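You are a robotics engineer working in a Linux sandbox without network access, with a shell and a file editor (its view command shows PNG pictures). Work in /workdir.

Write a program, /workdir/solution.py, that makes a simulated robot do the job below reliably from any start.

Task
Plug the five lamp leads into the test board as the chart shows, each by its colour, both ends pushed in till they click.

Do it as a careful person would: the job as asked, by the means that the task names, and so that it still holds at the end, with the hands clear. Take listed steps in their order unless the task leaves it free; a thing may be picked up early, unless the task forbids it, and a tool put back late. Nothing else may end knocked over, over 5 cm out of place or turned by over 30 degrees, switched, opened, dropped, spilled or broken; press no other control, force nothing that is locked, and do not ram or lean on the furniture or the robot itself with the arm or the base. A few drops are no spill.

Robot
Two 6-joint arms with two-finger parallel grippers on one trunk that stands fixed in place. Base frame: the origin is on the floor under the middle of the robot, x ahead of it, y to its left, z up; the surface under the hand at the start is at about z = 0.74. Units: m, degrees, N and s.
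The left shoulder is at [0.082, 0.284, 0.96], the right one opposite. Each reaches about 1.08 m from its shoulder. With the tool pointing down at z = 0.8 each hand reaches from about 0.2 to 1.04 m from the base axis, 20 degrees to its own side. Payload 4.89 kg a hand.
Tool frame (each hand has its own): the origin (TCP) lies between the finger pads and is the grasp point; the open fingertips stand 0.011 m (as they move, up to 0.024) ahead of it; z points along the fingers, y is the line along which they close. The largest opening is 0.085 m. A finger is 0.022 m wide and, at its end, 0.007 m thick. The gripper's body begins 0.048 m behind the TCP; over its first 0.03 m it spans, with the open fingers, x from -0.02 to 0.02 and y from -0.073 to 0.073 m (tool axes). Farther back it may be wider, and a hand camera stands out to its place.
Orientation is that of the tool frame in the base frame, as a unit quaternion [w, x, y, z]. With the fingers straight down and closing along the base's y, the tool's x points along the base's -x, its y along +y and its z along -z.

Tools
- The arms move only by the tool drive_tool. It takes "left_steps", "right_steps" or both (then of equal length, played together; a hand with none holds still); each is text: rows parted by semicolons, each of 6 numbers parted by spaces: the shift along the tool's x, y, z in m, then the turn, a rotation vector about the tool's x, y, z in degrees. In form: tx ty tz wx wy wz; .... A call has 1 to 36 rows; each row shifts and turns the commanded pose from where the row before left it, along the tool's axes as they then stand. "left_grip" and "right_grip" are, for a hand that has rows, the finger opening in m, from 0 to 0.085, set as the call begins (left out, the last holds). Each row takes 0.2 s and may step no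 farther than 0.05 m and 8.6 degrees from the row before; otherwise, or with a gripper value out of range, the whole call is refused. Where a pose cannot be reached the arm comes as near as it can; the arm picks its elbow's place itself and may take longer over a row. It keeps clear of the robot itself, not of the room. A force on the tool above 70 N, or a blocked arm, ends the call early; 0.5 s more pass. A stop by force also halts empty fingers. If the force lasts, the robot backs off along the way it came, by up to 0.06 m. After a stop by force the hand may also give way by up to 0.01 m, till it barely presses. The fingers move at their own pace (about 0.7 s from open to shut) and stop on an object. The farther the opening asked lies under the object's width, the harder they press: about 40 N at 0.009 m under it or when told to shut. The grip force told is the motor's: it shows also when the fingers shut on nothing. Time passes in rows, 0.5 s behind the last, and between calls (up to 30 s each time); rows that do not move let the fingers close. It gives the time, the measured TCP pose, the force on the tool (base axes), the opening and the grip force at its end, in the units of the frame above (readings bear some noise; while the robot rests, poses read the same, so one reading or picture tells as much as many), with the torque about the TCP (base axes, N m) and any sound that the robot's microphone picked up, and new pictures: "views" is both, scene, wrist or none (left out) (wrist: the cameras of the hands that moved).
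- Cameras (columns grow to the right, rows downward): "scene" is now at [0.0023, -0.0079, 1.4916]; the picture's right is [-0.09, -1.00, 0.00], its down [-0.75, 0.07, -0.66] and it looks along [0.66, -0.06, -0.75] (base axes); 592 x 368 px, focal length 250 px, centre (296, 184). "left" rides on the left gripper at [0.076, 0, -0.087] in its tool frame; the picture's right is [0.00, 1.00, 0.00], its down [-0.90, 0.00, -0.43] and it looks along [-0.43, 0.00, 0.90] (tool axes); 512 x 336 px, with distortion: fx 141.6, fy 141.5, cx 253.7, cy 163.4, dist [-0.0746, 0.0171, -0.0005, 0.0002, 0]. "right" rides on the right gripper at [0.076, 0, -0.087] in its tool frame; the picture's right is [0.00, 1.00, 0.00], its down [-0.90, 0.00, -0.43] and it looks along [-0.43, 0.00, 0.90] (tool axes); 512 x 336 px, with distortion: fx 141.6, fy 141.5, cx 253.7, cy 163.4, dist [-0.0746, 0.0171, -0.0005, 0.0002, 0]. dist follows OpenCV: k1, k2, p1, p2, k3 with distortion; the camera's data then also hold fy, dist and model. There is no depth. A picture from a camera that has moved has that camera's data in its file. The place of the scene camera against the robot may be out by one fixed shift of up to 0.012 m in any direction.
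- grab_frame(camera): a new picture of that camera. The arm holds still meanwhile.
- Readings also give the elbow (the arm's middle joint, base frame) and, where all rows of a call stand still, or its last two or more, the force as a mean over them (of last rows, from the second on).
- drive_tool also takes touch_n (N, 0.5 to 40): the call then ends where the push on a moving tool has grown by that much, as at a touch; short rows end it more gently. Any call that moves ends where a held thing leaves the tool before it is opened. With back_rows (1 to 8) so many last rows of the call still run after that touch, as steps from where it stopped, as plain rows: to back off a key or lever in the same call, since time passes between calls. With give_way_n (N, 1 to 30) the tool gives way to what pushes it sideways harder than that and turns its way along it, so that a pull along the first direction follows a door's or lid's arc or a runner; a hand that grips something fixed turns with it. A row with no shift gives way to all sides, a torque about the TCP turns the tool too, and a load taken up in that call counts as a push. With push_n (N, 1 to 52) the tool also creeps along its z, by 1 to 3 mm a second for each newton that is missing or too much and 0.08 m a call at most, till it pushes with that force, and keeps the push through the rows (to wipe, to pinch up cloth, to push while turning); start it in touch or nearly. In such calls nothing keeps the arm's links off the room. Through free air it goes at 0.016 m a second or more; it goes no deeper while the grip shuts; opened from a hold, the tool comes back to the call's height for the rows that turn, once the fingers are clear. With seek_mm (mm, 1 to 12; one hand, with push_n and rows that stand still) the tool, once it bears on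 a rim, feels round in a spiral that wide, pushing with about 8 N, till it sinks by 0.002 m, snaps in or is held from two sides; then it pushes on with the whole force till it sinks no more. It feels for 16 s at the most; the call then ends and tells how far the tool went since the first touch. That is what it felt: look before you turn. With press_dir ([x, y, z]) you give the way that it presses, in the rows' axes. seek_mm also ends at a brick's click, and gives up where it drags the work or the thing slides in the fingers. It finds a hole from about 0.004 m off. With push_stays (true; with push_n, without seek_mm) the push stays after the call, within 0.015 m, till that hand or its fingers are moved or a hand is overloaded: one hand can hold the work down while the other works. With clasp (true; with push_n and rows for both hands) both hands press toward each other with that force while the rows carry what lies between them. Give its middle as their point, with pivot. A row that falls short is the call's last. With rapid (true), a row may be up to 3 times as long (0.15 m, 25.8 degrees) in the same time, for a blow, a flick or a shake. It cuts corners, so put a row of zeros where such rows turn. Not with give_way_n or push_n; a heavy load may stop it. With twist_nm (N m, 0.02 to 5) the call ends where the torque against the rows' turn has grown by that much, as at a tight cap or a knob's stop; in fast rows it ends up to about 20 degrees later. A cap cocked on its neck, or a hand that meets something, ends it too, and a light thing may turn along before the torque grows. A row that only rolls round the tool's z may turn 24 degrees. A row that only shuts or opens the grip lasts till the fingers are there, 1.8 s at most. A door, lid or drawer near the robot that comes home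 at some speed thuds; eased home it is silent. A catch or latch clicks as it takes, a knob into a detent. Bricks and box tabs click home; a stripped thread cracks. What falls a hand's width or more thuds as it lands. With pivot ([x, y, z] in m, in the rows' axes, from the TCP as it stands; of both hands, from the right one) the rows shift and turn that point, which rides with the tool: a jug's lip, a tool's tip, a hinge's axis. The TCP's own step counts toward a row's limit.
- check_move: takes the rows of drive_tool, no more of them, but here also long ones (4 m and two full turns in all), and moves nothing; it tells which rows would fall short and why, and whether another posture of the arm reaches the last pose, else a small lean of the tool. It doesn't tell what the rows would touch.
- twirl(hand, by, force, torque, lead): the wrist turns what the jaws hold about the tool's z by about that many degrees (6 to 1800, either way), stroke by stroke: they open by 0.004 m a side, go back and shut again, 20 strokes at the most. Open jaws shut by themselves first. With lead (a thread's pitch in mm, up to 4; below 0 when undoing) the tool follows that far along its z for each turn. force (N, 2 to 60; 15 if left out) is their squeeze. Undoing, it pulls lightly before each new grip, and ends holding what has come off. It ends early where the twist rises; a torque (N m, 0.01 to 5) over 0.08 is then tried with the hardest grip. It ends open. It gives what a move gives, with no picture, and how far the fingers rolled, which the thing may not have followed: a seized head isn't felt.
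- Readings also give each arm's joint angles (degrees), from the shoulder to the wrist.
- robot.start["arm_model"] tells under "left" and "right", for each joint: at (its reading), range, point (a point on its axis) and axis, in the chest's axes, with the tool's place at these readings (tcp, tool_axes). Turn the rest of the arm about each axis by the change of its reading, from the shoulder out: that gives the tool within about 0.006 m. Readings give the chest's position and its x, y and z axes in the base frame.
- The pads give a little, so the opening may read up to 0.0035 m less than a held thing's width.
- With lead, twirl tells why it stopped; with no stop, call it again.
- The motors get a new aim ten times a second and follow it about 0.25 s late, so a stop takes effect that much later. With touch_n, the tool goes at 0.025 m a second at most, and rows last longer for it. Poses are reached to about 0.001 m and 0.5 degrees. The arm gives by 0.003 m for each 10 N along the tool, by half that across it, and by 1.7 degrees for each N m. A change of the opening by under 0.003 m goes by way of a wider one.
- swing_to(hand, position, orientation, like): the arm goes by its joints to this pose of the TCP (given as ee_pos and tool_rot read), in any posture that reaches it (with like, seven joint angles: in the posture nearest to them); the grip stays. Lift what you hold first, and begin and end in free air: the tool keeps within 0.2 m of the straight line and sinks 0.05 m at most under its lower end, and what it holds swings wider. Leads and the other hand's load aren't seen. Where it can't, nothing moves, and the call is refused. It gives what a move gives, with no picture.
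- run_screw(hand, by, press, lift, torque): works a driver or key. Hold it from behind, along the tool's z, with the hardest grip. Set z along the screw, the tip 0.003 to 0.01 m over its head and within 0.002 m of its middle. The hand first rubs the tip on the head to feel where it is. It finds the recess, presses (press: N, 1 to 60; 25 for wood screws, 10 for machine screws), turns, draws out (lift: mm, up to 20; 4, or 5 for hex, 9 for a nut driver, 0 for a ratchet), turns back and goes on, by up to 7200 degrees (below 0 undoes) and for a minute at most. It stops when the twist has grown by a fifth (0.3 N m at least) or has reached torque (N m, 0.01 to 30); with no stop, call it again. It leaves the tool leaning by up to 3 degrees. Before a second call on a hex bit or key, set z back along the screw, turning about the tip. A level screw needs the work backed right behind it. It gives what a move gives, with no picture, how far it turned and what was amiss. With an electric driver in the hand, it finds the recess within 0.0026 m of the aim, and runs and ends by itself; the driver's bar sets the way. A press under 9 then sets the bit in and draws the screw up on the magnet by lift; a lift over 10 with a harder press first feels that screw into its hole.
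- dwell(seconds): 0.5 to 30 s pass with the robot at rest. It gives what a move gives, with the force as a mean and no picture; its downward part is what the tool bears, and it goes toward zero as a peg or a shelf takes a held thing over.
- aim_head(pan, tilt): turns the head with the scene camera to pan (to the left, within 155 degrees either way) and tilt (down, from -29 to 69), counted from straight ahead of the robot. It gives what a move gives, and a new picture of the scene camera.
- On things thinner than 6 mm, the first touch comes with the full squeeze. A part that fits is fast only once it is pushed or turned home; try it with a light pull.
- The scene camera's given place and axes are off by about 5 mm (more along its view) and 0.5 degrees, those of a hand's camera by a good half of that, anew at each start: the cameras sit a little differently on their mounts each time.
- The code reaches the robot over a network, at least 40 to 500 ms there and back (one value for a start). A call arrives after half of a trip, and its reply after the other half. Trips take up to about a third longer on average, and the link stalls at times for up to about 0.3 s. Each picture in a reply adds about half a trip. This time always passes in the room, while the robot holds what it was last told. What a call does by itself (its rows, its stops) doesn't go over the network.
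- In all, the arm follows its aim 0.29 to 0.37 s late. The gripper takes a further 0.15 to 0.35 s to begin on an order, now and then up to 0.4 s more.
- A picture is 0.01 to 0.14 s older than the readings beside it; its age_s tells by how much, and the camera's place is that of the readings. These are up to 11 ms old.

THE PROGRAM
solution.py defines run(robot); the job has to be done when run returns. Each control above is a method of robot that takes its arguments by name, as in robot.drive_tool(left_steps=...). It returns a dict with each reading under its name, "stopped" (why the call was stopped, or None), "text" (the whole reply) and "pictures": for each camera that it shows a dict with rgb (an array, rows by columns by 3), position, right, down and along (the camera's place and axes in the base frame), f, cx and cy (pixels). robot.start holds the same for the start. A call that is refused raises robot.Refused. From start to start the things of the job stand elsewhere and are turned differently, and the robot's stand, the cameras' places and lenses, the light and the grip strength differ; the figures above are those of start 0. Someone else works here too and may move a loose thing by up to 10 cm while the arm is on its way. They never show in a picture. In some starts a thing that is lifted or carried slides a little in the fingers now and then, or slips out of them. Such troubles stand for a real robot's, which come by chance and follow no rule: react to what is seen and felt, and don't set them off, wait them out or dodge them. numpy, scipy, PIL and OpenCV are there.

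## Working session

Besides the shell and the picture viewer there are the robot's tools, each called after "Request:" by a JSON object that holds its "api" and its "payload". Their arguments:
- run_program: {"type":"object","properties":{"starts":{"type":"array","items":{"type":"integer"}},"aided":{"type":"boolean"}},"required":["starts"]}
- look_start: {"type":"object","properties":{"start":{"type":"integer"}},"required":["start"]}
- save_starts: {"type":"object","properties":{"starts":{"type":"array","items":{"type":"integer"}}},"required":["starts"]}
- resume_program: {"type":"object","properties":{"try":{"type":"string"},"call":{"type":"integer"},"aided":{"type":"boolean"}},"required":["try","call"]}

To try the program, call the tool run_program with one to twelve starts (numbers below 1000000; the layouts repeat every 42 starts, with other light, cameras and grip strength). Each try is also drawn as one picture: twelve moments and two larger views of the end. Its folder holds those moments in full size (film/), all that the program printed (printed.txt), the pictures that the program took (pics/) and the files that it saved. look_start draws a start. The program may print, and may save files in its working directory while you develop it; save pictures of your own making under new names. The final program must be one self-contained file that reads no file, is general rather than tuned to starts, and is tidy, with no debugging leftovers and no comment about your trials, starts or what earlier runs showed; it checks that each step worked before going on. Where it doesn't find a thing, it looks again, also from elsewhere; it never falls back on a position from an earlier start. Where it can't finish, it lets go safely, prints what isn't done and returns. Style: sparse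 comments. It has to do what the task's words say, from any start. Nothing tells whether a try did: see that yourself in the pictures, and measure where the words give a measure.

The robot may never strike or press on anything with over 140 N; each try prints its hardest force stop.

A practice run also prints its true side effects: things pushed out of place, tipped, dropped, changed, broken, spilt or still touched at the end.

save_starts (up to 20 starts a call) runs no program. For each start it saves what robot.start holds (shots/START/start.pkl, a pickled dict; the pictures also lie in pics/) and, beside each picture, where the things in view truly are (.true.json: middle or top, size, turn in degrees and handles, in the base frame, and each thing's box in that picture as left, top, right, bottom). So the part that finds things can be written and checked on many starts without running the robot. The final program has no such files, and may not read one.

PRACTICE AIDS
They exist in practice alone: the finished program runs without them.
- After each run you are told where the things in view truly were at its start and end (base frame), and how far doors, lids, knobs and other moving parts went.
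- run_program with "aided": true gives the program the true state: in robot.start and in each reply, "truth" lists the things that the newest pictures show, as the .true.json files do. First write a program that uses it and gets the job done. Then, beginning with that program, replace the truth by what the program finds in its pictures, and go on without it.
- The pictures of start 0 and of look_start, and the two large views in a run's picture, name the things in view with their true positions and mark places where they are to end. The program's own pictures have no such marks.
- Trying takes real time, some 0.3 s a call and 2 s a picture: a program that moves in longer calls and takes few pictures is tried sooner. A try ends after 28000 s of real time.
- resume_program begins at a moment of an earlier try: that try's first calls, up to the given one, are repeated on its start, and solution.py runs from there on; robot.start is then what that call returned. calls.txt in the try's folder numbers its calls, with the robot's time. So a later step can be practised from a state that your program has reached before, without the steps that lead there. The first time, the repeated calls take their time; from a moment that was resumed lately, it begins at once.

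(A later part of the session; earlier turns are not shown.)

```bash
cd /workdir/dev; ls; wc -l parts/*.py; cat parts/p6_job.py
```

```text
008_start0.pk
008_start12.pk
a.txt
a0.txt
a1.txt
base.py
cam.py
dbg.py
e1.py
e2.py
e3.py
e4.py
e5.py
e6.py
e7.py
fake.py
ih2.pk
inhand.pk
kin0.py
lib.py
m.png
m1.py
m2.png
m2.py
m3.py
m4.py
mk.sh
mont.py
parts
parts_015
parts_019
parts_020
pv.py
rec.py
sc.py
show.py
st.py
stats.py
sv.py
t1.py
t10.py
t11.py
t12.py
t13.py
t14.py
t15.py
t16.py
t17.py
t18.py
t19.py
t2.py
t20.py
t21.py
t22.py
t23.py
t24.py
t25.py
t26.py
t27.py
t28.py
t29.py
t3.py
t30.py
t31.py
t32.py
t33.py
t34.py
t35.py
t36.py
t37.py
t38.py
t39.py
t4.py
t40.py
t5.py
t6.py
t7.py
t8.py
t9.py
tl.py
tr.py
vv.py
why.py
x0.py
x1.py
x2.py
x3.py
  115 parts/p0_geom.py
  136 parts/p1_robot.py
  191 parts/p2_board.py
  274 parts/p3_plugs.py
  263 parts/p4_arm.py
  258 parts/p5_plan.py
  538 parts/p6_job.py
 1775 total
# ---------------------------------------------------------------- the job

KEYS = list(itertools.product(COLOURS, ("flat", "holder")))
SURVEY_SPOTS = [(-0.09, 0.3), (0.16, 0.3), (0.16, -0.3), (-0.09, -0.3)]
SEARCH_SPOTS = SURVEY_SPOTS + [(0.0, 0.1), (0.0, -0.1), (-0.17, 0.08), (-0.17, -0.08), (0.125, 0.08), (0.125, -0.08),
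                               (-0.1, 0.48), (0.15, 0.46), (-0.1, -0.5), (0.15, -0.5)]
LIKELY, SURE = 0.3, 0.42
RISE_ALLOWED = {"holder": 0.0018, "flat": 0.0006}
# Round sockets from the middle outward, each with the one that goes before it, so that no cable arches over a free socket.
GOES_AFTER = {3: None, 4: 3, 2: None, 1: 2, 0: 1}


def name(key):
    return f"{key[0]} {key[1]} plug"


class Job:
    def __init__(self, robot):
        self.robot, self.room, self.readings = robot, Room(), dict(robot.start)
        self.arms = [Arm(robot, hand, self.room, self.readings) for hand in HANDS]
        self.arms[0].other, self.arms[1].other = self.arms[::-1]
        self.scene_shift = np.zeros(3)
        self.columns = {}
        self.holding = None
        self.under = {}
        self.doubted = set()
        self.trust = collections.Counter()
        self.failures = collections.Counter()

    # -------- seeing

    def scene(self):
        for arm in self.arms:
            arm.park(0.085)
        picture = self.robot.grab_frame(camera="scene")["pictures"]["scene"]
        return View(picture, camera_pose(picture).moved(self.scene_shift))

    def look_at(self, target, distance, wanted, **wishes):
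        """A picture by the arm that is at work or, failing that, by the other."""
        side = self.room.board.local(target)[1]
        for arm in sorted(self.arms, key=lambda arm: -SIDE[arm.name] * side - 0.12 * (not arm.parked)):
            if len(arm.viewpoints(target, distance + 0.04)[0]):
                arm.other.park()
                view = arm.look_at(target, distance, wanted, **wishes)
                if view:
                    return view
        return None

    def find_board(self):
        room = self.room
        for pan, tilt in ((None, None), (0, 45), (20, 50), (-20, 50), (0, 60)):
            if pan is not None:
                self.robot.aim_head(pan=pan, tilt=tilt)
            view = self.scene()
            rough, match = find_board(view)
            if match > 0.35:
                break
        else:
            raise Setback("the test board was not found")
        room.board = rough
        self.find_chart(view)
        views = {hand: [] for hand in HANDS}
        for distance in (0.18, 0.22):
            for arm in self.arms:
                for yaw, slope in ((0, 0.0), (60, 0.6), (180, 0.6), (300, 0.6)):
                    p, R, sight, joints = arm.viewpoints(room.board.p, distance)
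                    unlike = np.min([norm(R[..., 1] - view.tool.R[:, 1]) for view in views[arm.name]] + [np.full(len(p), 0.9)], 0)
                    if len(p):
                        i = np.argmax(sight @ unit(slope * heading(yaw) - UP) + 0.15 * unlike - 0.0005 * np.abs(joints - arm.joints).max(1))
                        arm.travel(Pose(p[i], R[i]), 0.085)
                        views[arm.name].append(arm.look())
                arm.park()
            board, mounts, miss = calibrate(views, {arm.name: arm.mount for arm in self.arms}, rough)
            if miss < 0.3:
                break
        else:
            raise Setback("the board's sockets could not be measured")
        room.board, room.table, self.scene_shift = board, board.p[2] - BOARD_HEIGHT, board.p - rough.p
        for arm in self.arms:
            arm.mount = mounts[arm.name]

    def find_chart(self, view):
        """Finds the chart near where it last stood, or else anywhere behind the board."""
        room = self.room
        if room.chart is not None:
            place, match = find_chart([view], np.r_[room.chart.p[:2], azimuth(room.chart.R[:, 0])][None])
        if room.chart is None or match < 0.5:
            places = grid(np.arange(0.1, 0.33, 0.014), np.arange(-0.25, 0.251, 0.011), np.arange(-25, 26, 5))
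            place, match = find_chart([view], places + np.r_[room.board.p[:2], azimuth(room.board.R[:, 0])])
        if match > 0.4:
            room.chart = chart_pose(place)
        elif room.chart is None:
            raise Setback("the chart was not found")

    def survey(self):
        view = self.scene()
        self.find_chart(view)
        self.room.ground = Ground(view, self.room.board)
        return view

    def read_chart(self):
        chart = self.room.chart
        for distance, aside in ((0.195, 0.0), (0.24, 0.3), (0.24, -0.3), (0.16, 0.0)):
            view = self.look_at(chart @ [0.15, 0, 0.08], distance, aside * chart.R[:, 1] - chart.R[:, 2])
            if view:
                place, match = find_chart([view], np.r_[chart.p[:2], azimuth(chart.R[:, 0])] + grid(*[np.arange(-3, 4) * s for s in (0.006, 0.006, 1.5)]))
                self.columns = match > 0.4 and read_chart(view, chart_pose(place))
                if self.columns:
                    return
        self.columns = read_chart(self.survey(), self.room.chart)
        if not self.columns:
            raise Setback("the chart could not be read")

    def socket(self, key):
        """Where the middle of the plug is when it is pushed home."""
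        return self.room.board @ [ROW[key[1]], COLUMNS[self.columns[key]], PLUG_HALF[key[1]][2]]

    def place(self, key, pose):
        room = self.room
        room.plugs[key] = pose
        if partner(key) in room.plugs:
            room.wires[key[0]] = cable_curve(pose, room.plugs[partner(key)], room.table)

    def spot(self, clues, key, centre, reach, lifts=(0.0,), places=(False, True)):
        """The likeliest pose of the plug within reach of the centre, sought on the bare table first, and each view's score."""
        best = None, np.zeros(len(clues))
        for anywhere in places:
            seeds = plug_seeds(clues[0], key, self.room, centre, reach, lifts if anywhere else (0.0,), anywhere)
            if partner(key) in self.room.seated:
                seeds = seeds[norm(seeds[:, :3] - self.socket(partner(key))) < 0.3]
            best = max([best] + plug_candidates(clues, key, self.room, seeds), key=lambda found: found[1].mean())
            if best[1].mean() > 0.5:
                break
        return best

    def find_leads(self):
        best = collections.defaultdict(lambda: LIKELY)
        for u, v in SURVEY_SPOTS:
            target = self.room.board @ [u, v, 0.01 - BOARD_HEIGHT]
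            view = self.look_at(target, 0.21, -UP)
            clues = view and [Clues(view)]
            for key in KEYS if view else ():
                pose, scores = self.spot(clues, key, target, 0.24, places=[False])
                if scores[0] > best[key]:
                    best[key] = scores[0]
                    self.place(key, pose)

    def measure(self, key, guess, reach, lifts=(0.0,)):
        """Looks at the plug from two sides; returns its pose and the clues, or None if it is not there."""
        across = unit(np.cross(UP, guess.R[:, 2] + 0.01 * X))
        across *= np.sign(across @ (self.room.board.p - guess.p))
        first = self.look_at(guess.p, 0.15, 0.3 * across - UP)
        if first is None:
            return None
        clues = [Clues(first)]
        pose, scores = self.spot(clues, key, guess.p, reach, lifts)
        if scores[0] < LIKELY:
            return None
        for side in (-0.55, 0.5, 0.0):
            view = self.look_at(pose.p, 0.14, side * across - 0.6 * (side == 0) * level(pose.R[:, 2]) - UP, apart=[c.view for c in clues[-2:]])
            if view is None:
                break
            clues.append(Clues(view))
            near = [c for c in clues if norm(pose.p - c.view.pose.p) < 0.22] or clues
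            ray, row = unit(pose.p - clues[0].view.pose.p), plug_row(pose)
            seeds = [row + np.r_[s * ray, yaw, dip, 0] for s, yaw, dip in grid(np.arange(-0.06, 0.031, 0.003), (0, 180), (0, -25, 25))]
            seeds = np.r_[seeds, plug_seeds(clues[-1], key, self.room, pose.p, 0.03)]
            pose, scores = fit_plug(near, key, self.room, seeds)
            if len(near) > 1 and np.sort(scores)[-2] > LIKELY and np.sort(scores)[-2:].mean() > SURE:
                return pose, near
        return None

    def locate(self, key):
        """Finds the plug, looking farther afield if need be; returns the other cables that lie round it."""
        room = self.room
        guesses = [room.plugs[key]] if key in room.plugs else []
        found = guesses and self.measure(key, guesses[0], 0.2)
        if not found:
            near = room.plugs.get(key) or room.plugs.get(partner(key)) or room.board
            spots = [room.board @ [u, v, 0.01 - BOARD_HEIGHT * (abs(u) > BOARD_HALF[0] or abs(v) > BOARD_HALF[1])] for u, v in SEARCH_SPOTS]
            if partner(key) in room.seated:
                spots = [spot for spot in spots if norm(spot - self.socket(partner(key))) < 0.38]
            for spot in sorted(spots, key=lambda spot: norm(spot - near.p)):
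                view = self.look_at(spot, 0.2, -UP)
                pose, scores = self.spot([Clues(view)], key, spot, 0.2, (0.0, 0.04)) if view else (None, [0])
                found = scores[0] > LIKELY and self.measure(key, pose, 0.05, (0.0, 0.04))
                if found:
                    break
            else:
                raise Setback(f"the {name(key)} was not found")
        pose, clues = found
        self.place(key, pose)
        for other in set(KEYS) - room.seated - {key}:
            there, scores = self.spot(clues, other, pose.p, 0.09)
            if scores.mean() > SURE:
                self.place(other, there)
            elif other in room.plugs and norm(room.plugs[other].p - pose.p) < 0.02:
                del room.plugs[other]
        if partner(key) not in room.seated:
            other = room.plugs.get(partner(key))
            if other is None or not 0.2 < norm(other.p - pose.p) < 0.32:
                self.place(partner(key), lying(pose.p - 0.29 * unit(level(pose.R[:, 2])), azimuth(-pose.R[:, 2]), room.table))
        return stray_cables(clues, key, pose, room)

    def look_along(self, colour):
        """Follows a loose lead from its flat plug to its holder; returns the colour of a lead that lies on it, if any."""
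        room = self.room
        plug, far = room.plugs[colour, "flat"], room.plugs[colour, "holder"].p
        way = unit(unit(level(far - plug.p)) - 1.5 * level(plug.R[:, 2]))
        view = self.look_at(plug.p + 0.13 * way, 0.18, -UP, wide=way)
        if view is None:
            return None
        clues = Clues(view)
        course, _ = follow_cable(clues, colour, plug, CABLE + 0.038)
        if view.sample(clues.paint[colour] * view.free, course[None, -100:]).mean() > 0.5 and norm(level(course[-12] - far)) > 0.03:
            self.place((colour, "holder"), lying(course[-12], azimuth(course[-1] - course[-25]), room.table))
        return lead_on_top(clues, colour, course, room)

    def fit_in_view(self, arm, key, expected):
        """The plug's pose near where it is expected, by the hand's own camera, and the match."""
        clues = Clues(arm.look())
        tool, spread = arm.pose.R, np.array([0.003, 0.003, 0.003, 4.0])

        def poses(x):
            return expected.p + x[:, :3] @ tool.T, turn(tool[:, 1], x[:, 3]) @ expected.R

        def score(x):
            return clues.likeness(key, *poses(x)) - 0.02 * norm(x / spread)

        seeds = np.r_[np.zeros((1, 4)), np.random.default_rng(0).normal(size=(1500, 4)) * spread]
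        x, match = climb(score, seeds, 0.4 * spread, 10, climbers=8, tries=160)
        p, R = poses(x[None])
        return Pose(p[0], R[0]), match

    def slide(self, plan):
        """How far the held plug has slid toward its nose, by the hand's own camera, and the match."""
        expected, slides = plan.arm.pose @ plan.grasp.held.inv(), np.arange(-0.009, 0.0091, 0.0005)
        match = Clues(plan.arm.look()).likeness(plan.key, expected @ (slides[:, None] * UP), np.tile(expected.R, (len(slides), 1, 1)))
        best = np.argmax(match - (4 if plan.grasp.camera > 0 else 30) * np.abs(slides))
        TRACE("in hand", plan.key, slides[best] * 1000, match[best])
        return slides[best], match[best]

    # -------- handling

    def take(self, plan):
        arm, key, grasp, room = plan.arm, plan.key, plan.grasp, self.room
        plug = room.plugs[key]
        at = plug @ grasp.taken
        arm.other.park()
        arm.travel(at.moved(0.045 * UP), grasp.opening)
        seen, match = self.fit_in_view(arm, key, plug)
        sight = unit(plug.p - (arm.pose @ arm.mount).p)
        TRACE("hover", key, match, plug.local(seen.p))
        if match < 0.25 or norm(np.cross(seen.p - plug.p, sight)) > 0.003:
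            raise Setback(f"the {name(key)} is not where it was")
        arm.approach(at, 0.016 * UP, touch_n=10)
        arm.go([], grip=0.0, rest=5)
        TRACE("gap", arm.gap, grasp.width)
        if not 0.011 < arm.gap < 0.0285:
            raise Setback(f"the grip on the {name(key)} is {arm.gap * 1000:.0f} mm wide")
        self.holding = plan
        arm.go([at.moved(0.045 * UP)], step=0.012)
        self.check_hold(plan)
        if plan.seat and abs(arm.gap - grasp.width) > 0.003:
            raise Setback(f"the {name(key)} is held askew")

    def check_hold(self, plan):
        if plan.arm.gap < 0.011:
            raise Setback(f"the {name(plan.key)} slipped out of the fingers")

    def carry(self, plan):
        arm, key, room = plan.arm, plan.key, self.room
        tied = partner(key) in room.seated
        among = room.seated and box_distance(room.board.local(room.wires[key[0]])[:, :2], BOARD_HALF).min() < 0.015
        for leg in plan.legs:
            try:
                arm.go(leg, step=0.025, spin=7, **({"touch_n": 6} if tied or among else {}))
            finally:
                room.plugs[key] = arm.pose @ plan.grasp.held.inv()
            self.check_hold(plan)
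        if not tied:
            room.plugs[partner(key)] = lying(plan.end.p + (TRAIL if plan.seat else 0.29) * heading(plan.trail), plan.trail, room.table)

    def let_go(self, arm, opening):
        """Opens the fingers and feels the hand's way out from among the cables."""
        room = self.room
        arm.go([], grip=opening, rest=4)
        self.holding = None
        inside = [key for key, pose in room.plugs.items() if norm(pose.p - arm.aim.p) < 0.03]
        cables = room.seated and box_distance(room.board.local(arm.aim.p)[:2], BOARD_HALF) < 0.03
        height = room.table + (0.17 if cables else 0.07)
        back, side = -arm.aim.R[:, 2], arm.aim.R[:, 1]
        outward = unit(level(back))
        for aside in (0.04 * back, 0.02 * UP, -0.03 * outward + 0.01 * UP, 0.04 * outward, 0.03 * side, -0.03 * side):
            start = arm.aim
            out = start.moved(aside)
            way = [out, out.moved(max(height - out.p[2], 0) * UP)]
            if arm.kinematics.solve(*stack(way[1:]))[1][0] < 2:
                way[1] = within_reach(arm, start, way[1:], start, (0.0, 0.03, 0.06))[0]
            if arm.passable(start, way, opening, 0.0, inside):
                stopped = arm.drive(way, step=0.015, **({"touch_n": 4} if cables else {}))["stopped"]
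                if not stopped:
                    return
                TRACE("snag", aside, arm.read("force"), stopped)
                arm.drive([arm.aim.toward(start, min(1.0, 0.02 / max(arm.aim.gap(start)[0], 0.001)))], step=0.01)
        arm.drive([arm.aim.moved(max(height - arm.aim.p[2], 0.02) * UP)], step=0.01)

    def rock(self, plan, angle):
        """Rocks a plug that has stuck in its socket away from the hand, takes a fresh hold if the fingers touch the board, and pushes on."""
        arm, mouth = plan.arm, plan.seat @ [0, 0, PLUG_HALF[plan.key[1]][2]]
        rocking = turn(np.cross(-plan.end.R[:, 2], UP), angle)
        goal = Pose(mouth + rocking @ (arm.aim.p - mouth), rocking @ arm.aim.R)
        _, space, clear = arm.check(*stack([goal.moved(0.005 * UP)]), arm.gap, [plan.key])
        if space[0] > 1 and clear[0] > 0:
            arm.drive([goal], step=0.003, spin=2, rest=2)
        TRACE("rock", angle, space[0], clear[0], (arm.pose @ hand_points(arm.gap)[0])[:, 2].min() - mouth[2])
        if (arm.pose @ hand_points(arm.gap)[0])[:, 2].min() < mouth[2] + 0.001:
            arm.go([], grip=plan.grasp.width + 0.008, rest=3)
            arm.drive([plan.end.moved(0.004 * UP)], step=0.002, spin=3, rest=2, touch_n=10)
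            arm.go([], grip=0.0, rest=5)
            self.check_hold(plan)
        arm.push(1)

    def insert(self, plan, seek):
        """Pushes the held plug into the socket below it; tells whether it clicked."""
        arm, sounds = plan.arm, self.room.sounds
        sounds["snap"] = 0
        arm.push(seek)
        TRACE("depth", (arm.pose.p - plan.end.p) * 1000)
        if not sounds["snap"]:
            self.check_hold(plan)
            slide, match = self.slide(plan)
            offset = arm.pose.p - plan.end.p
            askew = np.clip(np.degrees(offset @ unit(level(-plan.end.R[:, 2])) / 0.025), -12, 12)
            for angle in (askew, 8, -15):
                if match > LIKELY and offset[2] - slide < NOSE[plan.key[1]] - 0.0035 and not sounds["snap"]:
                    self.rock(plan, angle)
        return sounds["snap"] > 0

    def finish(self, plan):
        self.room.seated.add(plan.key)
        self.trust[plan.key] = min(self.trust[plan.key] + 1, 2)
        self.place(plan.key, plan.seat)
        self.let_go(plan.arm, plan.grasp.width + 0.012)

    def push_home(self, plan):
        arm, key = plan.arm, plan.key
        for seek in (5, 9):
            slide, match = self.slide(plan)
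            if match < LIKELY and self.failures[key[0]] < 3:
                raise Setback(f"the {name(key)} has turned in the fingers")
            arm.approach(plan.end.moved((NOSE[key[1]] + slide + 0.004) * UP), 0.01 * UP, touch_n=10)
            self.check_hold(plan)
            if self.insert(plan, seek):
                return self.finish(plan)
            arm.go([arm.aim.moved(0.02 * UP), plan.end.moved(0.04 * UP)], step=0.008, rest=2)
            self.check_hold(plan)
        raise Setback(f"the {name(key)} did not click in")

    def press_again(self, key):
        """Feels for a plug that did not look home in its socket, and pushes it down."""
        plan = plan_pressing(self.arms, key, self.socket(key), self.toll(key[0]))
        if plan is None:
            raise Setback(f"no way to reach the {name(key)} in its socket")
        TRACE("plan", plan)
        arm, at = plan.arm, plan.end.moved(0.003 * UP)
        self.failures[key[0], arm.name, plan.grasp.slant, plan.grasp.camera] += 1
        arm.other.park()
        arm.travel(at.moved(-0.06 * at.R[:, 2]), plan.grasp.opening, floor=self.room.table + 0.2)
        arm.approach(at, -0.015 * at.R[:, 2], touch_n=8)
        arm.go([], grip=0.0, rest=5)
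        if arm.gap < 0.011:
            self.room.seated.discard(key)
            self.trust[key] = 0
        if abs(arm.gap - plan.grasp.width) > 0.003:
            raise Setback(f"the grip on the {name(key)} is {arm.gap * 1000:.0f} mm wide")
        if self.trust[key]:
            arm.push(1)
        else:
            self.insert(plan, 1)
        self.finish(plan)

    def lay_down(self, plan):
        plan.arm.drive([plan.end], step=0.008, touch_n=5)
        self.place(plan.key, plan.arm.pose @ plan.grasp.held.inv())
        self.let_go(plan.arm, plan.arm.gap + 0.016)

    def toll(self, colour):
        """The extra cost of an arm that has far to come and of a hold that has been tried."""
        return lambda arm, grasp: 3 * arm.parked + 6 * self.failures[colour, arm.name, grasp.slant, grasp.camera]

    def advance(self, colour):
        """Plugs in one more end of the lead or, if none can be taken so, lays the lead out better."""
        self.survey()
        below = [low for low, top in self.under.items() if top == colour]
        self.under = {low: top for low, top in self.under.items() if colour not in (low, top)}
        ends = [key for key in KEYS if key[0] == colour and key not in self.room.seated]
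        for key in ends[::-1] if self.failures[colour] % 4 == 3 else ends:
            strays, plan = self.locate(key), None
            if len(ends) == 2 and key[1] == "flat" and self.failures[colour, "covered"] < 3:
                cover = self.look_along(colour)
                # Shade is easily taken for the black lead, so a finding the other way round counts first.
                if cover and not (cover == "black" and cover in below):
                    self.under[colour] = cover
                    self.failures[colour, "covered"] += 1
                    return
            if len(ends) == 1 or key[1] == "flat" and (self.ready(colour) or not below):
                plan = plan_seating(self.arms, key, self.socket(key), strays, self.toll(colour))
            plan = plan or plan_moving(self.arms, key, strays, self.toll(colour))
            if plan:
                break
        else:
            raise Setback(f"no way to take the {colour} lead")
        TRACE("plan", plan)
        try:
            self.take(plan)
            self.carry(plan)
            if plan.seat:
                self.push_home(plan)
            else:
                self.lay_down(plan)
                self.failures[colour] += 1
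        except Setback:
            self.failures[colour, plan.arm.name, plan.grasp.slant, plan.grasp.camera] += 1
            raise

    def free_hands(self):
        """Lays down what is held and draws the hands back."""
        plan = self.holding
        if plan and plan.arm.gap > 0.011:
            arm = plan.arm
            self.room.plugs[plan.key] = arm.pose @ plan.grasp.held.inv()
            laying = first_workable(plan.key, layings(arm, plan.key, plan.grasp, 0.0), arm.aim.moved(-0.03 * UP))
            try:
                if laying:
                    self.carry(laying)
                    self.lay_down(laying)
            except Setback as setback:
                print(f"While laying the lead down, {setback}.")
            if self.holding:
                arm.drive([arm.aim.moved(UP * (self.room.table + 0.03 - arm.aim.p[2]))], step=0.01, touch_n=5)
        for arm in self.arms:
            if arm.read("grip_force") > 5 or arm.aim.p[2] < self.room.table + 0.06:
                self.let_go(arm, max(arm.gap, min(arm.gap + 0.012, 0.04), 0.02))
        if self.holding or plan and self.room.plugs[plan.key].p[2] > self.room.table + 0.06:
            fallen = self.room.plugs[plan.key]
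            self.place(plan.key, lying(fallen.p, azimuth(fallen.R[:, 2]), self.room.table))
        self.holding = None

    def rise(self, key, clues):
        """How much higher than its seat the plug stands in the views that show it from the side; None if it is not seen there."""
        seat = self.room.plugs[key]
        clues = [c for c in clues if unit(c.view.pose.p - seat.p)[2] < 0.9]

        def scores(x):
            R = exp_rot(level(x))
            return np.array([c.likeness(key, seat.p + 0.02 * (R @ UP - UP) + x * UP, R @ seat.R, False) for c in clues] + [0 * x[:, 0]])

        seeds = grid((-0.05, 0, 0.05), (-0.05, 0, 0.05), np.arange(-0.003, 0.009, 0.0005))
        x, _ = climb(lambda x: norm(np.maximum(scores(x), 0).T) - 5 * norm(level(x)) ** 2, seeds, np.array([0.02, 0.02, 0.0005]), 5, climbers=4, tries=64)
        TRACE("inspect", key, scores(x[None])[:-1, 0], x[2] * 1000)
        return x[2] if scores(x[None]).max() > 0.28 else None

    def inspect(self):
        """Looks at every plug in its socket and notes those that do not look home, most strictly if one was heard to pop out."""
        room, clues = self.room, []
        if room.sounds.pop("pop", 0):
            self.trust.clear()

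        def home(key):
            rise = self.rise(key, clues)
            return self.trust[key] > 1 if rise is None else rise < RISE_ALLOWED[key[1]] + 0.0015 * self.trust[key]

        for v, across in ((0.07, -0.5), (0.0, 0.0), (-0.07, 0.5)):
            view = self.look_at(room.board @ [0, v, 0.02], 0.16, room.board.R @ [1, across, -0.85])
            clues += [Clues(view)] if view else []
        for key in sorted(room.seated):
            for way in (-65, 65, None):
                if home(key):
                    break
                view = way and self.look_at(room.plugs[key].p, 0.14, room.board.R @ heading(way) - 0.8 * UP)
                clues += [Clues(view)] if view else []
            else:
                print(f"The {name(key)} does not look home.")
                self.doubted.add(key)

    def ready(self, colour):
        before = GOES_AFTER[self.columns[colour, "holder"]]
        return all(key in self.room.seated for key in KEYS if self.columns[key[0], "holder"] == before)

    def next_colour(self):
        """The lead to work on: a half-plugged one, the next in order that lies free, or one that lies on it."""
        def rank(colour):
            seated = sum((colour, kind) in self.room.seated for kind in PLUG_HALF)
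            return self.failures[colour] // 5, -seated, not self.ready(colour), colour in self.under, list(GOES_AFTER).index(self.columns[colour, "holder"])

        colour = min({colour for colour, _ in set(KEYS) - self.room.seated}, key=rank, default=None)
        for _ in COLOURS:
            colour = self.under.get(colour, colour)
        return colour

    def work(self):
        self.find_board()
        self.survey()
        self.read_chart()
        self.find_leads()
        for _ in range(50):
            colour = self.next_colour()
            try:
                if self.doubted:
                    self.press_again(self.doubted.pop())
                elif colour and not self.room.sounds["pop"]:
                    self.advance(colour)
                else:
                    self.inspect()
                    if not colour and not self.doubted:
                        return
            except Setback as setback:
                print(f"Setback: {setback}.")
                self.failures[colour] += 1
                self.free_hands()
        self.inspect()


def run(robot):
    job = Job(robot)
    try:
        job.work()
    except Setback as setback:
        print(f"Giving up: {setback}.")
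    try:
        job.free_hands()
        for arm in job.arms:
            arm.park()
    except Setback as setback:
        print(f"The hands could not be drawn back: {setback}.")
    missing = [name(key) for key in KEYS if key not in job.room.seated - job.doubted]
    print("Not plugged in: " + ", ".join(missing) + "." if missing else "All five leads are plugged in.")
```

```bash
cd /workdir/dev; cat parts/p0_geom.py parts/p1_robot.py parts/p4_arm.py; cat /tmp/ed.py; cat mk.sh
```

```text
"""Plugs the five lamp leads into the test board as the chart shows."""
import collections
import itertools

import cv2
import numpy as np
from scipy import ndimage as ndi
from scipy.optimize import least_squares, linear_sum_assignment
from scipy.spatial.transform import Rotation

X, Y, UP = np.eye(3)
DOWN = np.diag([-1.0, 1.0, -1.0])
HANDS = ("left", "right")
SIDE = {"left": 1.0, "right": -1.0}
COLOURS = ("red", "yellow", "green", "blue", "black")


# ---------------------------------------------------------------- geometry

def norm(v):
    return np.linalg.norm(v, axis=-1)


def unit(v):
    return v / np.maximum(norm(v), 1e-12)[..., None]


def turn(axis, degrees):
    return Rotation.from_rotvec(np.multiply.outer(np.radians(degrees), unit(np.asarray(axis, float)))).as_matrix()


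def exp_rot(w):
    return Rotation.from_rotvec(w).as_matrix()


def log_rot(R):
    return Rotation.from_matrix(R).as_rotvec()


def frame(z, x):
    """Axes with the given z and with x as near as possible to the given x."""
    z = unit(np.asarray(z, float))
    x = unit(x - z * np.sum(x * z, -1)[..., None])
    return np.stack([x, np.cross(z, x), z + 0 * x], -1)


def heading(degrees):
    a = np.radians(degrees)
    return np.stack([np.cos(a), np.sin(a), 0 * a], -1)


def azimuth(v):
    return np.degrees(np.arctan2(v[..., 1], v[..., 0]))


def wrap(degrees):
    return (degrees + 180.0) % 360.0 - 180.0


def level(v):
    return v * [1.0, 1.0, 0.0]


def grid(*axes):
    return np.stack(np.meshgrid(*axes, indexing="ij"), -1).reshape(-1, len(axes))


class Pose:
    def __init__(self, p, R):
        self.p, self.R = np.asarray(p, float), np.asarray(R, float)

    def __matmul__(self, other):
        if isinstance(other, Pose):
            return Pose(self.p + self.R @ other.p, self.R @ other.R)
        return np.asarray(other, float) @ self.R.T + self.p

    def inv(self):
        return Pose(-self.R.T @ self.p, self.R.T)

    def local(self, points):
        return (points - self.p) @ self.R

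    def moved(self, shift):
        return Pose(self.p + shift, self.R)

    def nudged(self, v):
        return self @ Pose(v[:3], exp_rot(v[3:6]))

    def toward(self, other, share):
        return Pose(self.p + share * (other.p - self.p), self.R @ exp_rot(share * log_rot(self.R.T @ other.R)))

    def gap(self, other):
        return norm(other.p - self.p), np.degrees(norm(log_rot(self.R.T @ other.R)))


def box_distance(points, half):
    d = np.abs(points) - half
    return norm(np.maximum(d, 0)) + np.minimum(d.max(-1), 0)


def climb(score, seeds, spread, rounds, climbers=16, tries=256, shrink=0.78):
    """Annealed random search from the best seeds, dropping the weaker climbers on the way: best point and score."""
    rng = np.random.default_rng(0)
    points, values = seeds, np.concatenate([score(seeds[i:i + 1000]) for i in range(0, len(seeds), 1000)])
    for i in range(rounds):
        order = np.argsort(-values)[:max(1, climbers >> max(0, i - 2))]
        steps = rng.normal(size=(len(order), max(12, tries // len(order)), len(spread)))
        steps *= rng.uniform(0.2, 1.2, steps.shape[:2] + (1,)) * (rng.random(steps.shape) < 0.7)
        steps[:, 0] = 0
        new = points[order, None] + steps * spread * shrink ** i
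        scores = score(new.reshape(-1, len(spread))).reshape(len(order), -1)
        points, values = new[np.arange(len(order)), scores.argmax(1)], scores.max(1)
    return points[values.argmax()], values.max()


# ---------------------------------------------------------------- the robot's body

FINGER_HALF = 0.011
CAMERA_AT = np.array([0.076, 0.0, -0.087])
CAMERA_TILT = 25.5


def finger_reach(gap):
    return 0.0246 - 1.85 * gap ** 2 + 0.02 * min(gap, 0.085 - gap)


def hand_boxes(gap):
    """Boxes (low corner, high corner) in the tool frame that enclose the hand."""
    g, tip = gap / 2, finger_reach(gap)
    boxes = [((-0.02, -0.036, -0.10), (0.02, 0.036, -0.049)),
             ((-0.055, -0.018, -0.12), (-0.03, 0.018, -0.082)),
             ((0.062, -0.018, -0.113), (0.093, 0.018, -0.092)),
             ((0.062, -0.018, -0.095), (0.084, 0.018, -0.081))]
    for x, y0, y1, z0, z1 in ((FINGER_HALF, g, g + 0.0075, tip - 0.038, tip),
                              (FINGER_HALF, g, g + 0.014, tip - 0.044, tip - 0.007),
                              (0.014, g - 0.001, g + 0.034, tip - 0.06, tip - 0.043),
                              (0.019, min(g, 0.012 + g / 3), 0.05 + g * 0.6, tip - 0.08, tip - 0.06),
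                              (0.02, min(g, 0.012), 0.064 + g * 0.22, -0.08, tip - 0.08)):
        boxes += [((-x, y0, z0), (x, y1, z1)), ((-x, -y1, z0), (x, -y0, z1))]
    return np.array(boxes)


class Kinematics:
    """Closed-form inverse kinematics of one arm, with its wrist the way round it starts."""

    def __init__(self, model, chest, side):
        points, axes = np.array(model["point"]) + chest, np.array(model["axis"])
        self.side, self.base, across = side, points[0], axes[1]
        self.upper = norm(np.cross(points[3] - points[1], across))
        self.fore = norm(np.cross(points[4] - points[3], across))
        self.offset = (points[5] - points[0]) @ across
        self.link = (points[6] - points[5]) @ axes[5] * side
        self.hand = norm(np.array(model["tcp"]) + chest - points[5] - axes[5] * side * self.link)
        self.limits = np.array(model["range"])[[0, 1, 3, 4, 5, 6]]

    def solve(self, p, R):
        """Joint angles, how far they are from their limits, and balls (centres, radii) round the links."""
        z = R[..., 2]
        wrist = p - self.hand * z
        r = wrist - self.base
        swing = azimuth(r) - np.degrees(np.arcsin(np.clip(self.offset / norm(level(r)), -1, 1)))
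        ahead = heading(swing)
        across = np.cross(UP, ahead)
        link = unit(np.cross(z, across))
        a, b = np.sum((r - self.link * link) * ahead, -1), (r - self.link * link)[..., 2]
        bend = np.arccos(np.clip((a * a + b * b - self.upper ** 2 - self.fore ** 2) / (2 * self.upper * self.fore), -1, 1))
        lean = np.arctan2(a, b) - np.arctan2(self.fore * np.sin(bend), self.upper + self.fore * np.cos(bend))
        pitch = np.degrees(lean + bend - np.arctan2(np.sum(link * ahead, -1), link[..., 2])) + 90
        middle = self.limits[3].mean()
        yaw = np.degrees(np.arccos(np.clip(-self.side * np.sum(z * across, -1), -1, 1)))
        roll = self.side * np.degrees(np.arctan2(-np.sum(R[..., 1] * link, -1), -np.sum(R[..., 0] * link, -1)))
        joints = np.stack([-self.side * swing, np.degrees(lean), np.degrees(bend), wrap(pitch - middle) + middle, yaw, roll], -1)
        room = np.minimum(joints - self.limits[:, 0], self.limits[:, 1] - joints).min(-1)
        room = np.minimum(room, np.minimum(np.degrees(bend) - 14, np.minimum(yaw, 180 - yaw) - 22))
        elbow = self.base + self.upper * (np.sin(lean)[..., None] * ahead + np.cos(lean)[..., None] * UP)
        knee = wrist - self.link * link
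        end = knee - self.offset * across
        balls = [(p - d * z, 0.041) for d in (0.13, 0.155, 0.18, 0.21)]
        balls += [(wrist, 0.047), (wrist - 0.022 * z, 0.044), (wrist - 0.05 * link, 0.043), (knee, 0.047),
                  (knee - 0.022 * link, 0.044), ((knee + end) / 2, 0.043), (end, 0.047), (end - 0.02 * self.side * -across, 0.044)]
        balls += [(end + s * (elbow - end), 0.045) for s in (0.15, 0.3, 0.5, 0.75)] + [(elbow, 0.065)]
        return joints, room, np.stack([c for c, _ in balls], -2), np.array([radius for _, radius in balls])

    def forward(self, joints):
        swing, lean, bend, pitch, yaw, roll = np.radians(joints)
        ahead = heading(-self.side * np.degrees(swing))
        across = np.cross(UP, ahead)
        along = lambda angle: np.sin(angle) * ahead + np.cos(angle) * UP
        link = along(lean + bend - pitch + np.pi / 2)
        wrist = self.base + self.upper * along(lean) + self.fore * along(lean + bend) + self.offset * across + self.link * link
        z = np.sin(yaw) * np.cross(across, link) - self.side * np.cos(yaw) * across
        return Pose(wrist + self.hand * z, frame(z, self.side * np.sin(roll) * np.cross(z, link) - np.cos(roll) * link))

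    def sweep(self, start, goal, straight=False):
        """Poses between two poses with all joints turning evenly, or only turned so and set on the straight line."""
        a, b = self.solve(*stack([start, goal]))[0]
        n = int(np.ceil(max(np.abs(b - a).max() / 7.5, start.gap(goal)[0] / 0.036, start.gap(goal)[1] / 7, 1)))
        poses = [self.forward(a + (b - a) * i / n) for i in range(1, n)] + [goal]
        return [Pose(p, pose.R) for p, pose in zip(np.linspace(start.p, goal.p, n + 1)[1:], poses)] if straight else poses


def camera_pose(picture):
    axes = np.array([picture["right"], picture["down"], picture["along"]], float).T
    return Pose(picture["position"], Rotation.from_matrix(axes).as_matrix())


class View:
    """A picture with its camera."""

    def __init__(self, picture, pose, tool=None, gap=None):
        self.rgb, self.pose = np.asarray(picture["rgb"], np.float32), pose
        self.f = np.array([picture["f"], picture.get("fy", picture["f"])], float)
        self.c = np.array([picture["cx"], picture["cy"]], float) - 0.5
        self.dist = np.array(picture.get("dist", np.zeros(5)), float)
        self.tool, self.gap = tool, gap
        self.free = np.ones(self.rgb.shape[:2], np.float32)
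        if tool is not None:
            self.mask_hand()

    def mask_hand(self):
        boxes = hand_boxes(self.gap)
        for low, high in [boxes[0], ((-0.04, -0.04, -0.2), (0.03, 0.04, -0.095)), *boxes[4:]]:
            points = grid(*(np.linspace(a, b, 4) for a, b in zip(low, high)))
            hull = cv2.convexHull(np.clip(self.project(self.tool @ points), -2000, 2000).astype(np.float32))
            cv2.fillConvexPoly(self.free, np.round(hull * 8).astype(np.int32), 0.0, shift=3)

    def project(self, points, pose=None):
        q = (pose or self.pose).local(points)
        xy = q[..., :2] / np.maximum(q[..., 2:], 1e-3)
        x, y = xy[..., 0], xy[..., 1]
        r = np.minimum(x * x + y * y, 6.0)
        k1, k2, p1, p2, k3 = self.dist
        g = 1 + r * (k1 + r * (k2 + r * k3))
        bent = np.stack([x * g + 2 * p1 * x * y + p2 * (r + 2 * x * x), y * g + p1 * (r + 2 * y * y) + 2 * p2 * x * y], -1)
        return bent * self.f + self.c

    def rays(self, pixels):
        K = np.array([[self.f[0], 0, self.c[0]], [0, self.f[1], self.c[1]], [0, 0, 1]])
        xy = cv2.undistortPointsIter(np.asarray(pixels, float).reshape(-1, 1, 2), K, self.dist, None, None, (3, 30, 1e-8))[:, 0]
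        return unit(np.c_[xy, np.ones(len(xy))] @ self.pose.R.T)

    def hits(self, pixels, z):
        rays = self.rays(pixels)
        return self.pose.p + rays * (z - self.pose.p[2]) / np.minimum(rays[:, 2:], -1e-3)

    def sample(self, image, points, smooth=cv2.INTER_LINEAR):
        """The image at where a 2-D array of points in the room is seen."""
        uv = self.project(points).astype(np.float32)
        return cv2.remap(image, uv[..., 0], uv[..., 1], smooth, borderValue=0)


# ---------------------------------------------------------------- the room and the arms

class Setback(Exception):
    """A step that did not work out; looking again and choosing anew may mend it."""


class Room:
    """What the arms have to keep clear of."""

    def __init__(self):
        self.board = self.chart = self.ground = None
        self.table = TABLE_Z
        self.plugs = {}
        self.seated = set()
        self.wires = {}
        self.sounds = collections.Counter()

    def boxes(self, skip=(), plugs=True):
        """Pose, half size and margin of each obstacle."""
        out = [(Pose([0.04, 0, 0.4], np.eye(3)), (0.14, 0.55, 0.40), 0.02), (Pose([-0.02, 0, 1.2], np.eye(3)), (0.09, 0.09, 0.4), 0.02)]
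        if self.board is not None:
            out.append((self.board.moved(-UP * BOARD_HEIGHT / 2), (*BOARD_HALF, BOARD_HEIGHT / 2), 0.001))
            out.append((self.board.moved(-UP * BOARD_HEIGHT), (0.012, BOARD_HALF[1] + 0.022, 0.006), 0.001))
            out.append((self.board @ Pose([0.58, 0, 0], np.eye(3)), (0.3, 1.0, 0.12), 0.0))
            out.append((self.board @ Pose([0.73, 0, 0], np.eye(3)), (0.3, 1.0, 1.0), 0.0))
        if self.chart is not None:
            out.append((self.chart @ Pose([CHART_SIZE[0] / 2, 0, -0.05], np.eye(3)), (*CHART_SIZE / 2, 0.05), 0.008))
        return out + [(pose.moved(-0.003 * pose.R[:, 2]), PLUG_HALF[key[1]] + [0, 0, 0.003], 0.001)
                      for key, pose in self.plugs.items() if plugs and key not in skip]

    def distance(self, points, skip=(), reach=0.1, plugs=True):
        """How far each of several clusters of points is from the obstacles, point by point; true up to reach."""
        out = points[..., 2] - self.table
        middle = points.mean(1)
        size = norm(points - middle[:, None]).max(1, initial=0)
        for pose, half, margin in self.boxes(skip, plugs):
            near = box_distance(pose.local(middle), half) < size + reach
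            out[near] = np.minimum(out[near], box_distance(pose.local(points[near]), half) - margin)
        return out

    def wire_points(self, skip=()):
        return np.concatenate([np.zeros((0, 3))] + [w for colour, w in self.wires.items() if colour not in skip])


def hand_points(gap):
    """Points on the hand's outside, each with the margin that it needs."""
    points, margins = [], []
    for k, (low, high) in enumerate(hand_boxes(gap)):
        finger = 4 <= k < 8
        counts = np.ceil((high - low) / (0.011 if finger else 0.019)).astype(int) + 1
        index = grid(*map(np.arange, counts))
        index = index[((index == 0) | (index == counts - 1)).any(1)]
        points.append(low + index / (counts - 1) * (high - low))
        margins.append(np.full(len(index), 0.0 if finger else 0.003))
    return np.concatenate(points), np.concatenate(margins)


def stack(poses):
    return np.array([pose.p for pose in poses]), np.array([pose.R for pose in poses])


def subdivide(start, poses, step, spin):
    out = []
    for pose in poses:
        distance, angle = start.gap(pose)
        n = max(1, int(np.ceil(distance / step)), int(np.ceil(angle / spin)))
        out += [start.toward(pose, (i + 1) / n) for i in range(n)]
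        start = pose
    return out


LOOK_TURNS = np.array([turn(UP, yaw) @ turn(heading(way), tilt) @ DOWN for yaw in range(-150, 151, 30)
                       for way, tilt in [(0, 0)] + [(w, t) for t in (15, 30, 45) for w in range(0, 360, 45)]])
SIGHT = turn(Y, 10 - CAMERA_TILT) @ UP


class Arm:
    def __init__(self, robot, name, room, readings):
        self.robot, self.name, self.room, self.readings = robot, name, room, readings
        self.kinematics = Kinematics(robot.start["arm_model"][name], np.array(robot.start["chest position"]), SIDE[name])
        self.aim = self.pose
        self.mount = self.pose.inv() @ camera_pose(robot.start["pictures"][name])
        self.home = Pose([0.42, 0.66 * SIDE[name], TABLE_Z + 0.36], DOWN)
        self.other = None

    def read(self, what):
        return self.readings[f"{self.name}_{what}"]

    @property
    def pose(self):
        w, x, y, z = self.read("tool_rot")
        return Pose(self.read("ee_pos"), Rotation.from_quat([x, y, z, w]).as_matrix())

    @property
    def gap(self):
        return self.read("finger_gap")

    @property
    def joints(self):
        return np.array(self.read("joint angles"))[[0, 1, 3, 4, 5, 6]]

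    def check(self, p, R, gap, skip=()):
        """For many poses: the joint angles, their distance from the limits, and the clearance from the room."""
        joints, room, centres, radii = self.kinematics.solve(p, R)
        clear = np.full(len(p), -1.0)
        ok = np.flatnonzero(room > 0)
        clear[ok] = (self.room.distance(centres[ok], skip) - radii - 0.008).min(1)
        _, _, others, sizes = self.kinematics_of_other()
        apart = norm(centres[ok][:, :, None] - others) - radii[:, None] - sizes - 0.04
        clear[ok] = np.minimum(clear[ok], apart.min((1, 2)))
        ok = np.flatnonzero(clear > -0.02)
        points, margins = hand_points(gap)
        points = points @ R[ok].transpose(0, 2, 1) + p[ok][:, None]
        clear[ok] = np.minimum(clear[ok], (self.room.distance(points, skip, 0.03) - margins).min(1))
        return joints, room, clear

    def kinematics_of_other(self):
        pose = self.other.pose
        joints, room, centres, radii = self.other.kinematics.solve(pose.p, pose.R)
        return joints, room, np.r_[centres, [pose @ [0, 0, -0.06]]], np.r_[radii, 0.1]

    def wire_distance(self, p, R, gap, wires):
        """For many poses, how far each of the wire points is from the hand."""
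        local = (wires - p[:, None]) @ R
        out = np.minimum(box_distance(local - [0, 0, -0.2], (0.03, 0.03, 0.1)) - 0.01, 1.0)
        near = norm(local - [0, 0, -0.05]) < 0.16
        for low, high in hand_boxes(gap):
            out[near] = np.minimum(out[near], box_distance(local[near] - (low + high) / 2, (high - low) / 2))
        return out

    def passable(self, start, poses, gap, margin=0.0, skip=(), wires=None):
        """Whether the straight ways through the poses can be followed; the margin is eased at both ends."""
        p, R = stack([start] + subdivide(start, poses, 0.015, 8))
        joints, room, clear = self.check(p, R, gap, skip)
        if room[1:].min() < min(2, room[0] - 0.5) or np.abs(np.diff(joints, axis=0)).max() > 35:
            return False
        gone, left = norm(p - p[0]), norm(p - p[-1])
        needed = lambda d, wanted: np.minimum(wanted, np.minimum(d[0] - 0.0005 + 0.15 * gone, max(d[-1], 0) - 0.0005 + 0.15 * left))
        if (clear < needed(clear, margin)).any():
            return False
        if wires is not None and len(wires):
            apart = self.wire_distance(p, R, gap, wires).min(1)
            return not (apart < needed(apart, 0.02) - 0.004).any()
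        return True

    def climbs(self, pose, z):
        """Ways from a pose up to the height z: straight, drawing back, or righting the hand."""
        if pose.p[2] > z - 0.01:
            return [[]]
        lift = lambda p, R: Pose([*p[:2], max(z, p[2])], R)
        along, tilt = pose.R[:, 2], np.degrees(np.arccos(np.clip(-pose.R[2, 2], -1, 1)))
        upright = turn(np.cross(along, -UP), tilt) @ pose.R
        back = pose.moved(-0.06 * along)
        return [[lift(pose.p, pose.R)], [back, lift(back.p, pose.R)], [lift(pose.p, upright)], [back, lift(back.p, upright)],
                [lift(pose.p - 0.1 * unit(level(pose.p - self.kinematics.base)), upright)]]

    def route(self, goal, gap, start=None, skip=(), floor=0.0):
        """Poses that lead to the goal through free air, crossing no lower than floor, or None."""
        start = start or self.aim
        heights = [floor] + [z for z in self.room.table + np.array([0.12, 0.2, 0.3, 0.38]) if z > floor + 0.02]
        for wires in (self.room.wire_points(), None):
            free = lambda a, poses: not poses or self.passable(a, poses, gap, 0.015, skip, wires)
            for z in heights if wires is not None else heights[::-1]:
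                ups, downs = ([[pose] + way for way in self.climbs(pose, z) if free(pose, way)][:2] for pose in (start, goal))
                for up, down in itertools.product(ups, downs):
                    for across in ([down[-1]], self.kinematics.sweep(up[-1], down[-1])):
                        if free(up[-1], across):
                            return up[1:] + across + down[-2::-1]
        return None

    def call(self, **options):
        reply = self.robot.drive_tool(**options)
        self.readings.update(reply)
        self.room.sounds.update(sound for sound in ("snap", "pop") if sound in (reply.get("heard") or ""))
        return reply

    def drive(self, poses, grip=None, step=0.04, spin=8.0, rest=1, **options):
        """Goes straight through the poses and returns the last reply."""
        path = subdivide(self.aim, poses, step, spin)
        path += [path[-1] if path else self.aim] * rest
        if grip is not None:
            options[self.name + "_grip"] = float(np.clip(grip, 0.0, 0.085))
        second_tries = 2
        while path:
            part, path = path[:36], path[36:]
            rows = [a.inv() @ b for a, b in zip([self.aim] + part, part)]
            options[self.name + "_steps"] = "; ".join(" ".join(f"{v:.6f}" for v in (*row.p, *np.degrees(log_rot(row.R)))) for row in rows)
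            reply = self.call(**options)
            self.aim = part[-1]
            distance, angle = self.aim.gap(self.pose)
            if reply["stopped"] or distance > 0.012 or angle > 4:
                self.aim = self.pose
                if reply["stopped"] or distance > 0.04 or angle > 12 or not second_tries:
                    return dict(reply, stopped=reply["stopped"] or "fell short")
                path = subdivide(self.aim, part[-1:], step, spin) + part[-1:] + path
                second_tries -= 1
        return reply

    def push(self, seek):
        """Feels for the hole below and pushes down into it."""
        down = [float(v) for v in self.aim.R.T @ -UP]
        reply = self.call(**{self.name + "_steps": "0 0 0 0 0 0; 0 0 0 0 0 0"}, press_dir=down, push_n=20, seek_mm=seek)
        TRACE("push", reply.get("heard"), self.pose.p, self.read("force"), reply["stopped"])
        self.aim = self.pose

    def go(self, poses, **options):
        stopped = self.drive(poses, **options)["stopped"]
        if stopped:
            raise Setback(f"the {self.name} arm was stopped: {stopped}")

    def approach(self, goal, offset, **options):
        """Goes to the goal by way of a nearby stop, where the arm's miss is measured and then allowed for."""
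        self.go([goal.moved(offset)], step=0.015, rest=2, **options)
        miss = self.aim.p - self.pose.p
        self.go([goal.moved(miss * (norm(miss) > 0.0012))], step=0.006, rest=2, **options)

    def travel(self, goal, grip=None, **options):
        way = self.route(goal, max(self.gap, grip or 0), **options)
        if way is None:
            raise Setback(f"no free way for the {self.name} arm")
        self.go(way, grip=grip, rest=2)

    def look(self):
        return View(self.robot.grab_frame(camera=self.name)["pictures"][self.name], self.pose @ self.mount, self.pose, self.gap)

    def viewpoints(self, target, distance):
        """Reachable poses with the target in the clear part of the picture: places, turns, lines of sight, joints."""
        sight = LOOK_TURNS @ SIGHT
        p = target - distance * sight - LOOK_TURNS @ CAMERA_AT
        joints, room, clear = self.check(p, LOOK_TURNS, 0.085)
        ok = (room > 6) & (clear > 0.015)
        ok &= self.room.distance(target - np.linspace(0.015, distance, 16)[:, None] * sight[:, None], plugs=False).min(1) > 0.002
        wires = self.room.wire_points()
        if len(wires):
            ok[ok] = self.wire_distance(p[ok], LOOK_TURNS[ok], 0.085, wires).min(1) > 0.02
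        return p[ok], LOOK_TURNS[ok], sight[ok], joints[ok]

    def look_at(self, target, distance, wanted, apart=(), wide=None):
        """A picture of the target along about the wanted line, from another side than the views in apart and with wide running across it; or None."""
        for more in (0.0, 0.04, 0.09):
            p, R, sight, joints = self.viewpoints(target, distance + more)
            angle = lambda line: np.degrees(np.arccos(np.clip(sight @ unit(line), -1, 1)))
            cost = angle(wanted) + 0.12 * np.abs(joints - self.joints).max(1) + 0.05 * np.abs(joints[:, 5])
            for view in apart:
                cost += 4 * np.maximum(38 - angle(target - view.pose.p), 0)
            if wide is not None:
                cost += 40 * norm(np.cross(R[..., 1], wide))
            for i in np.argsort(cost)[:4]:
                way = self.route(Pose(p[i], R[i]), 0.085) if cost[i] < 75 + 500 * more else None
                if way:
                    self.go(way, grip=0.085, rest=2)
                    return self.look()
        return None

    @property
    def parked(self):
        return self.aim.gap(self.home)[0] < 0.01

    def park(self, grip=None):
        if not self.parked:
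            self.travel(self.home, grip)


import re
def sub(f,a,b,n=1):
    s=open(f).read(); assert s.count(a)==n,(f,a,s.count(a)); open(f,'w').write(s.replace(a,b))
def between(f,a,b,new):
    s=open(f).read(); i=s.index(a); j=s.index(b,i) if b else len(s); open(f,'w').write(s[:i]+new+s[j:])
P0,P1,P2,P3,P4,P5,P6=['/workdir/dev/parts/'+n for n in ('p0_geom.py','p1_robot.py','p2_board.py','p3_plugs.py','p4_arm.py','p5_plan.py','p6_job.py')]
cd /workdir/dev; cat parts/p*.py rec.py dbg.py > ../solution.py; python -c "import ast;ast.parse(open('/workdir/solution.py').read())"
```

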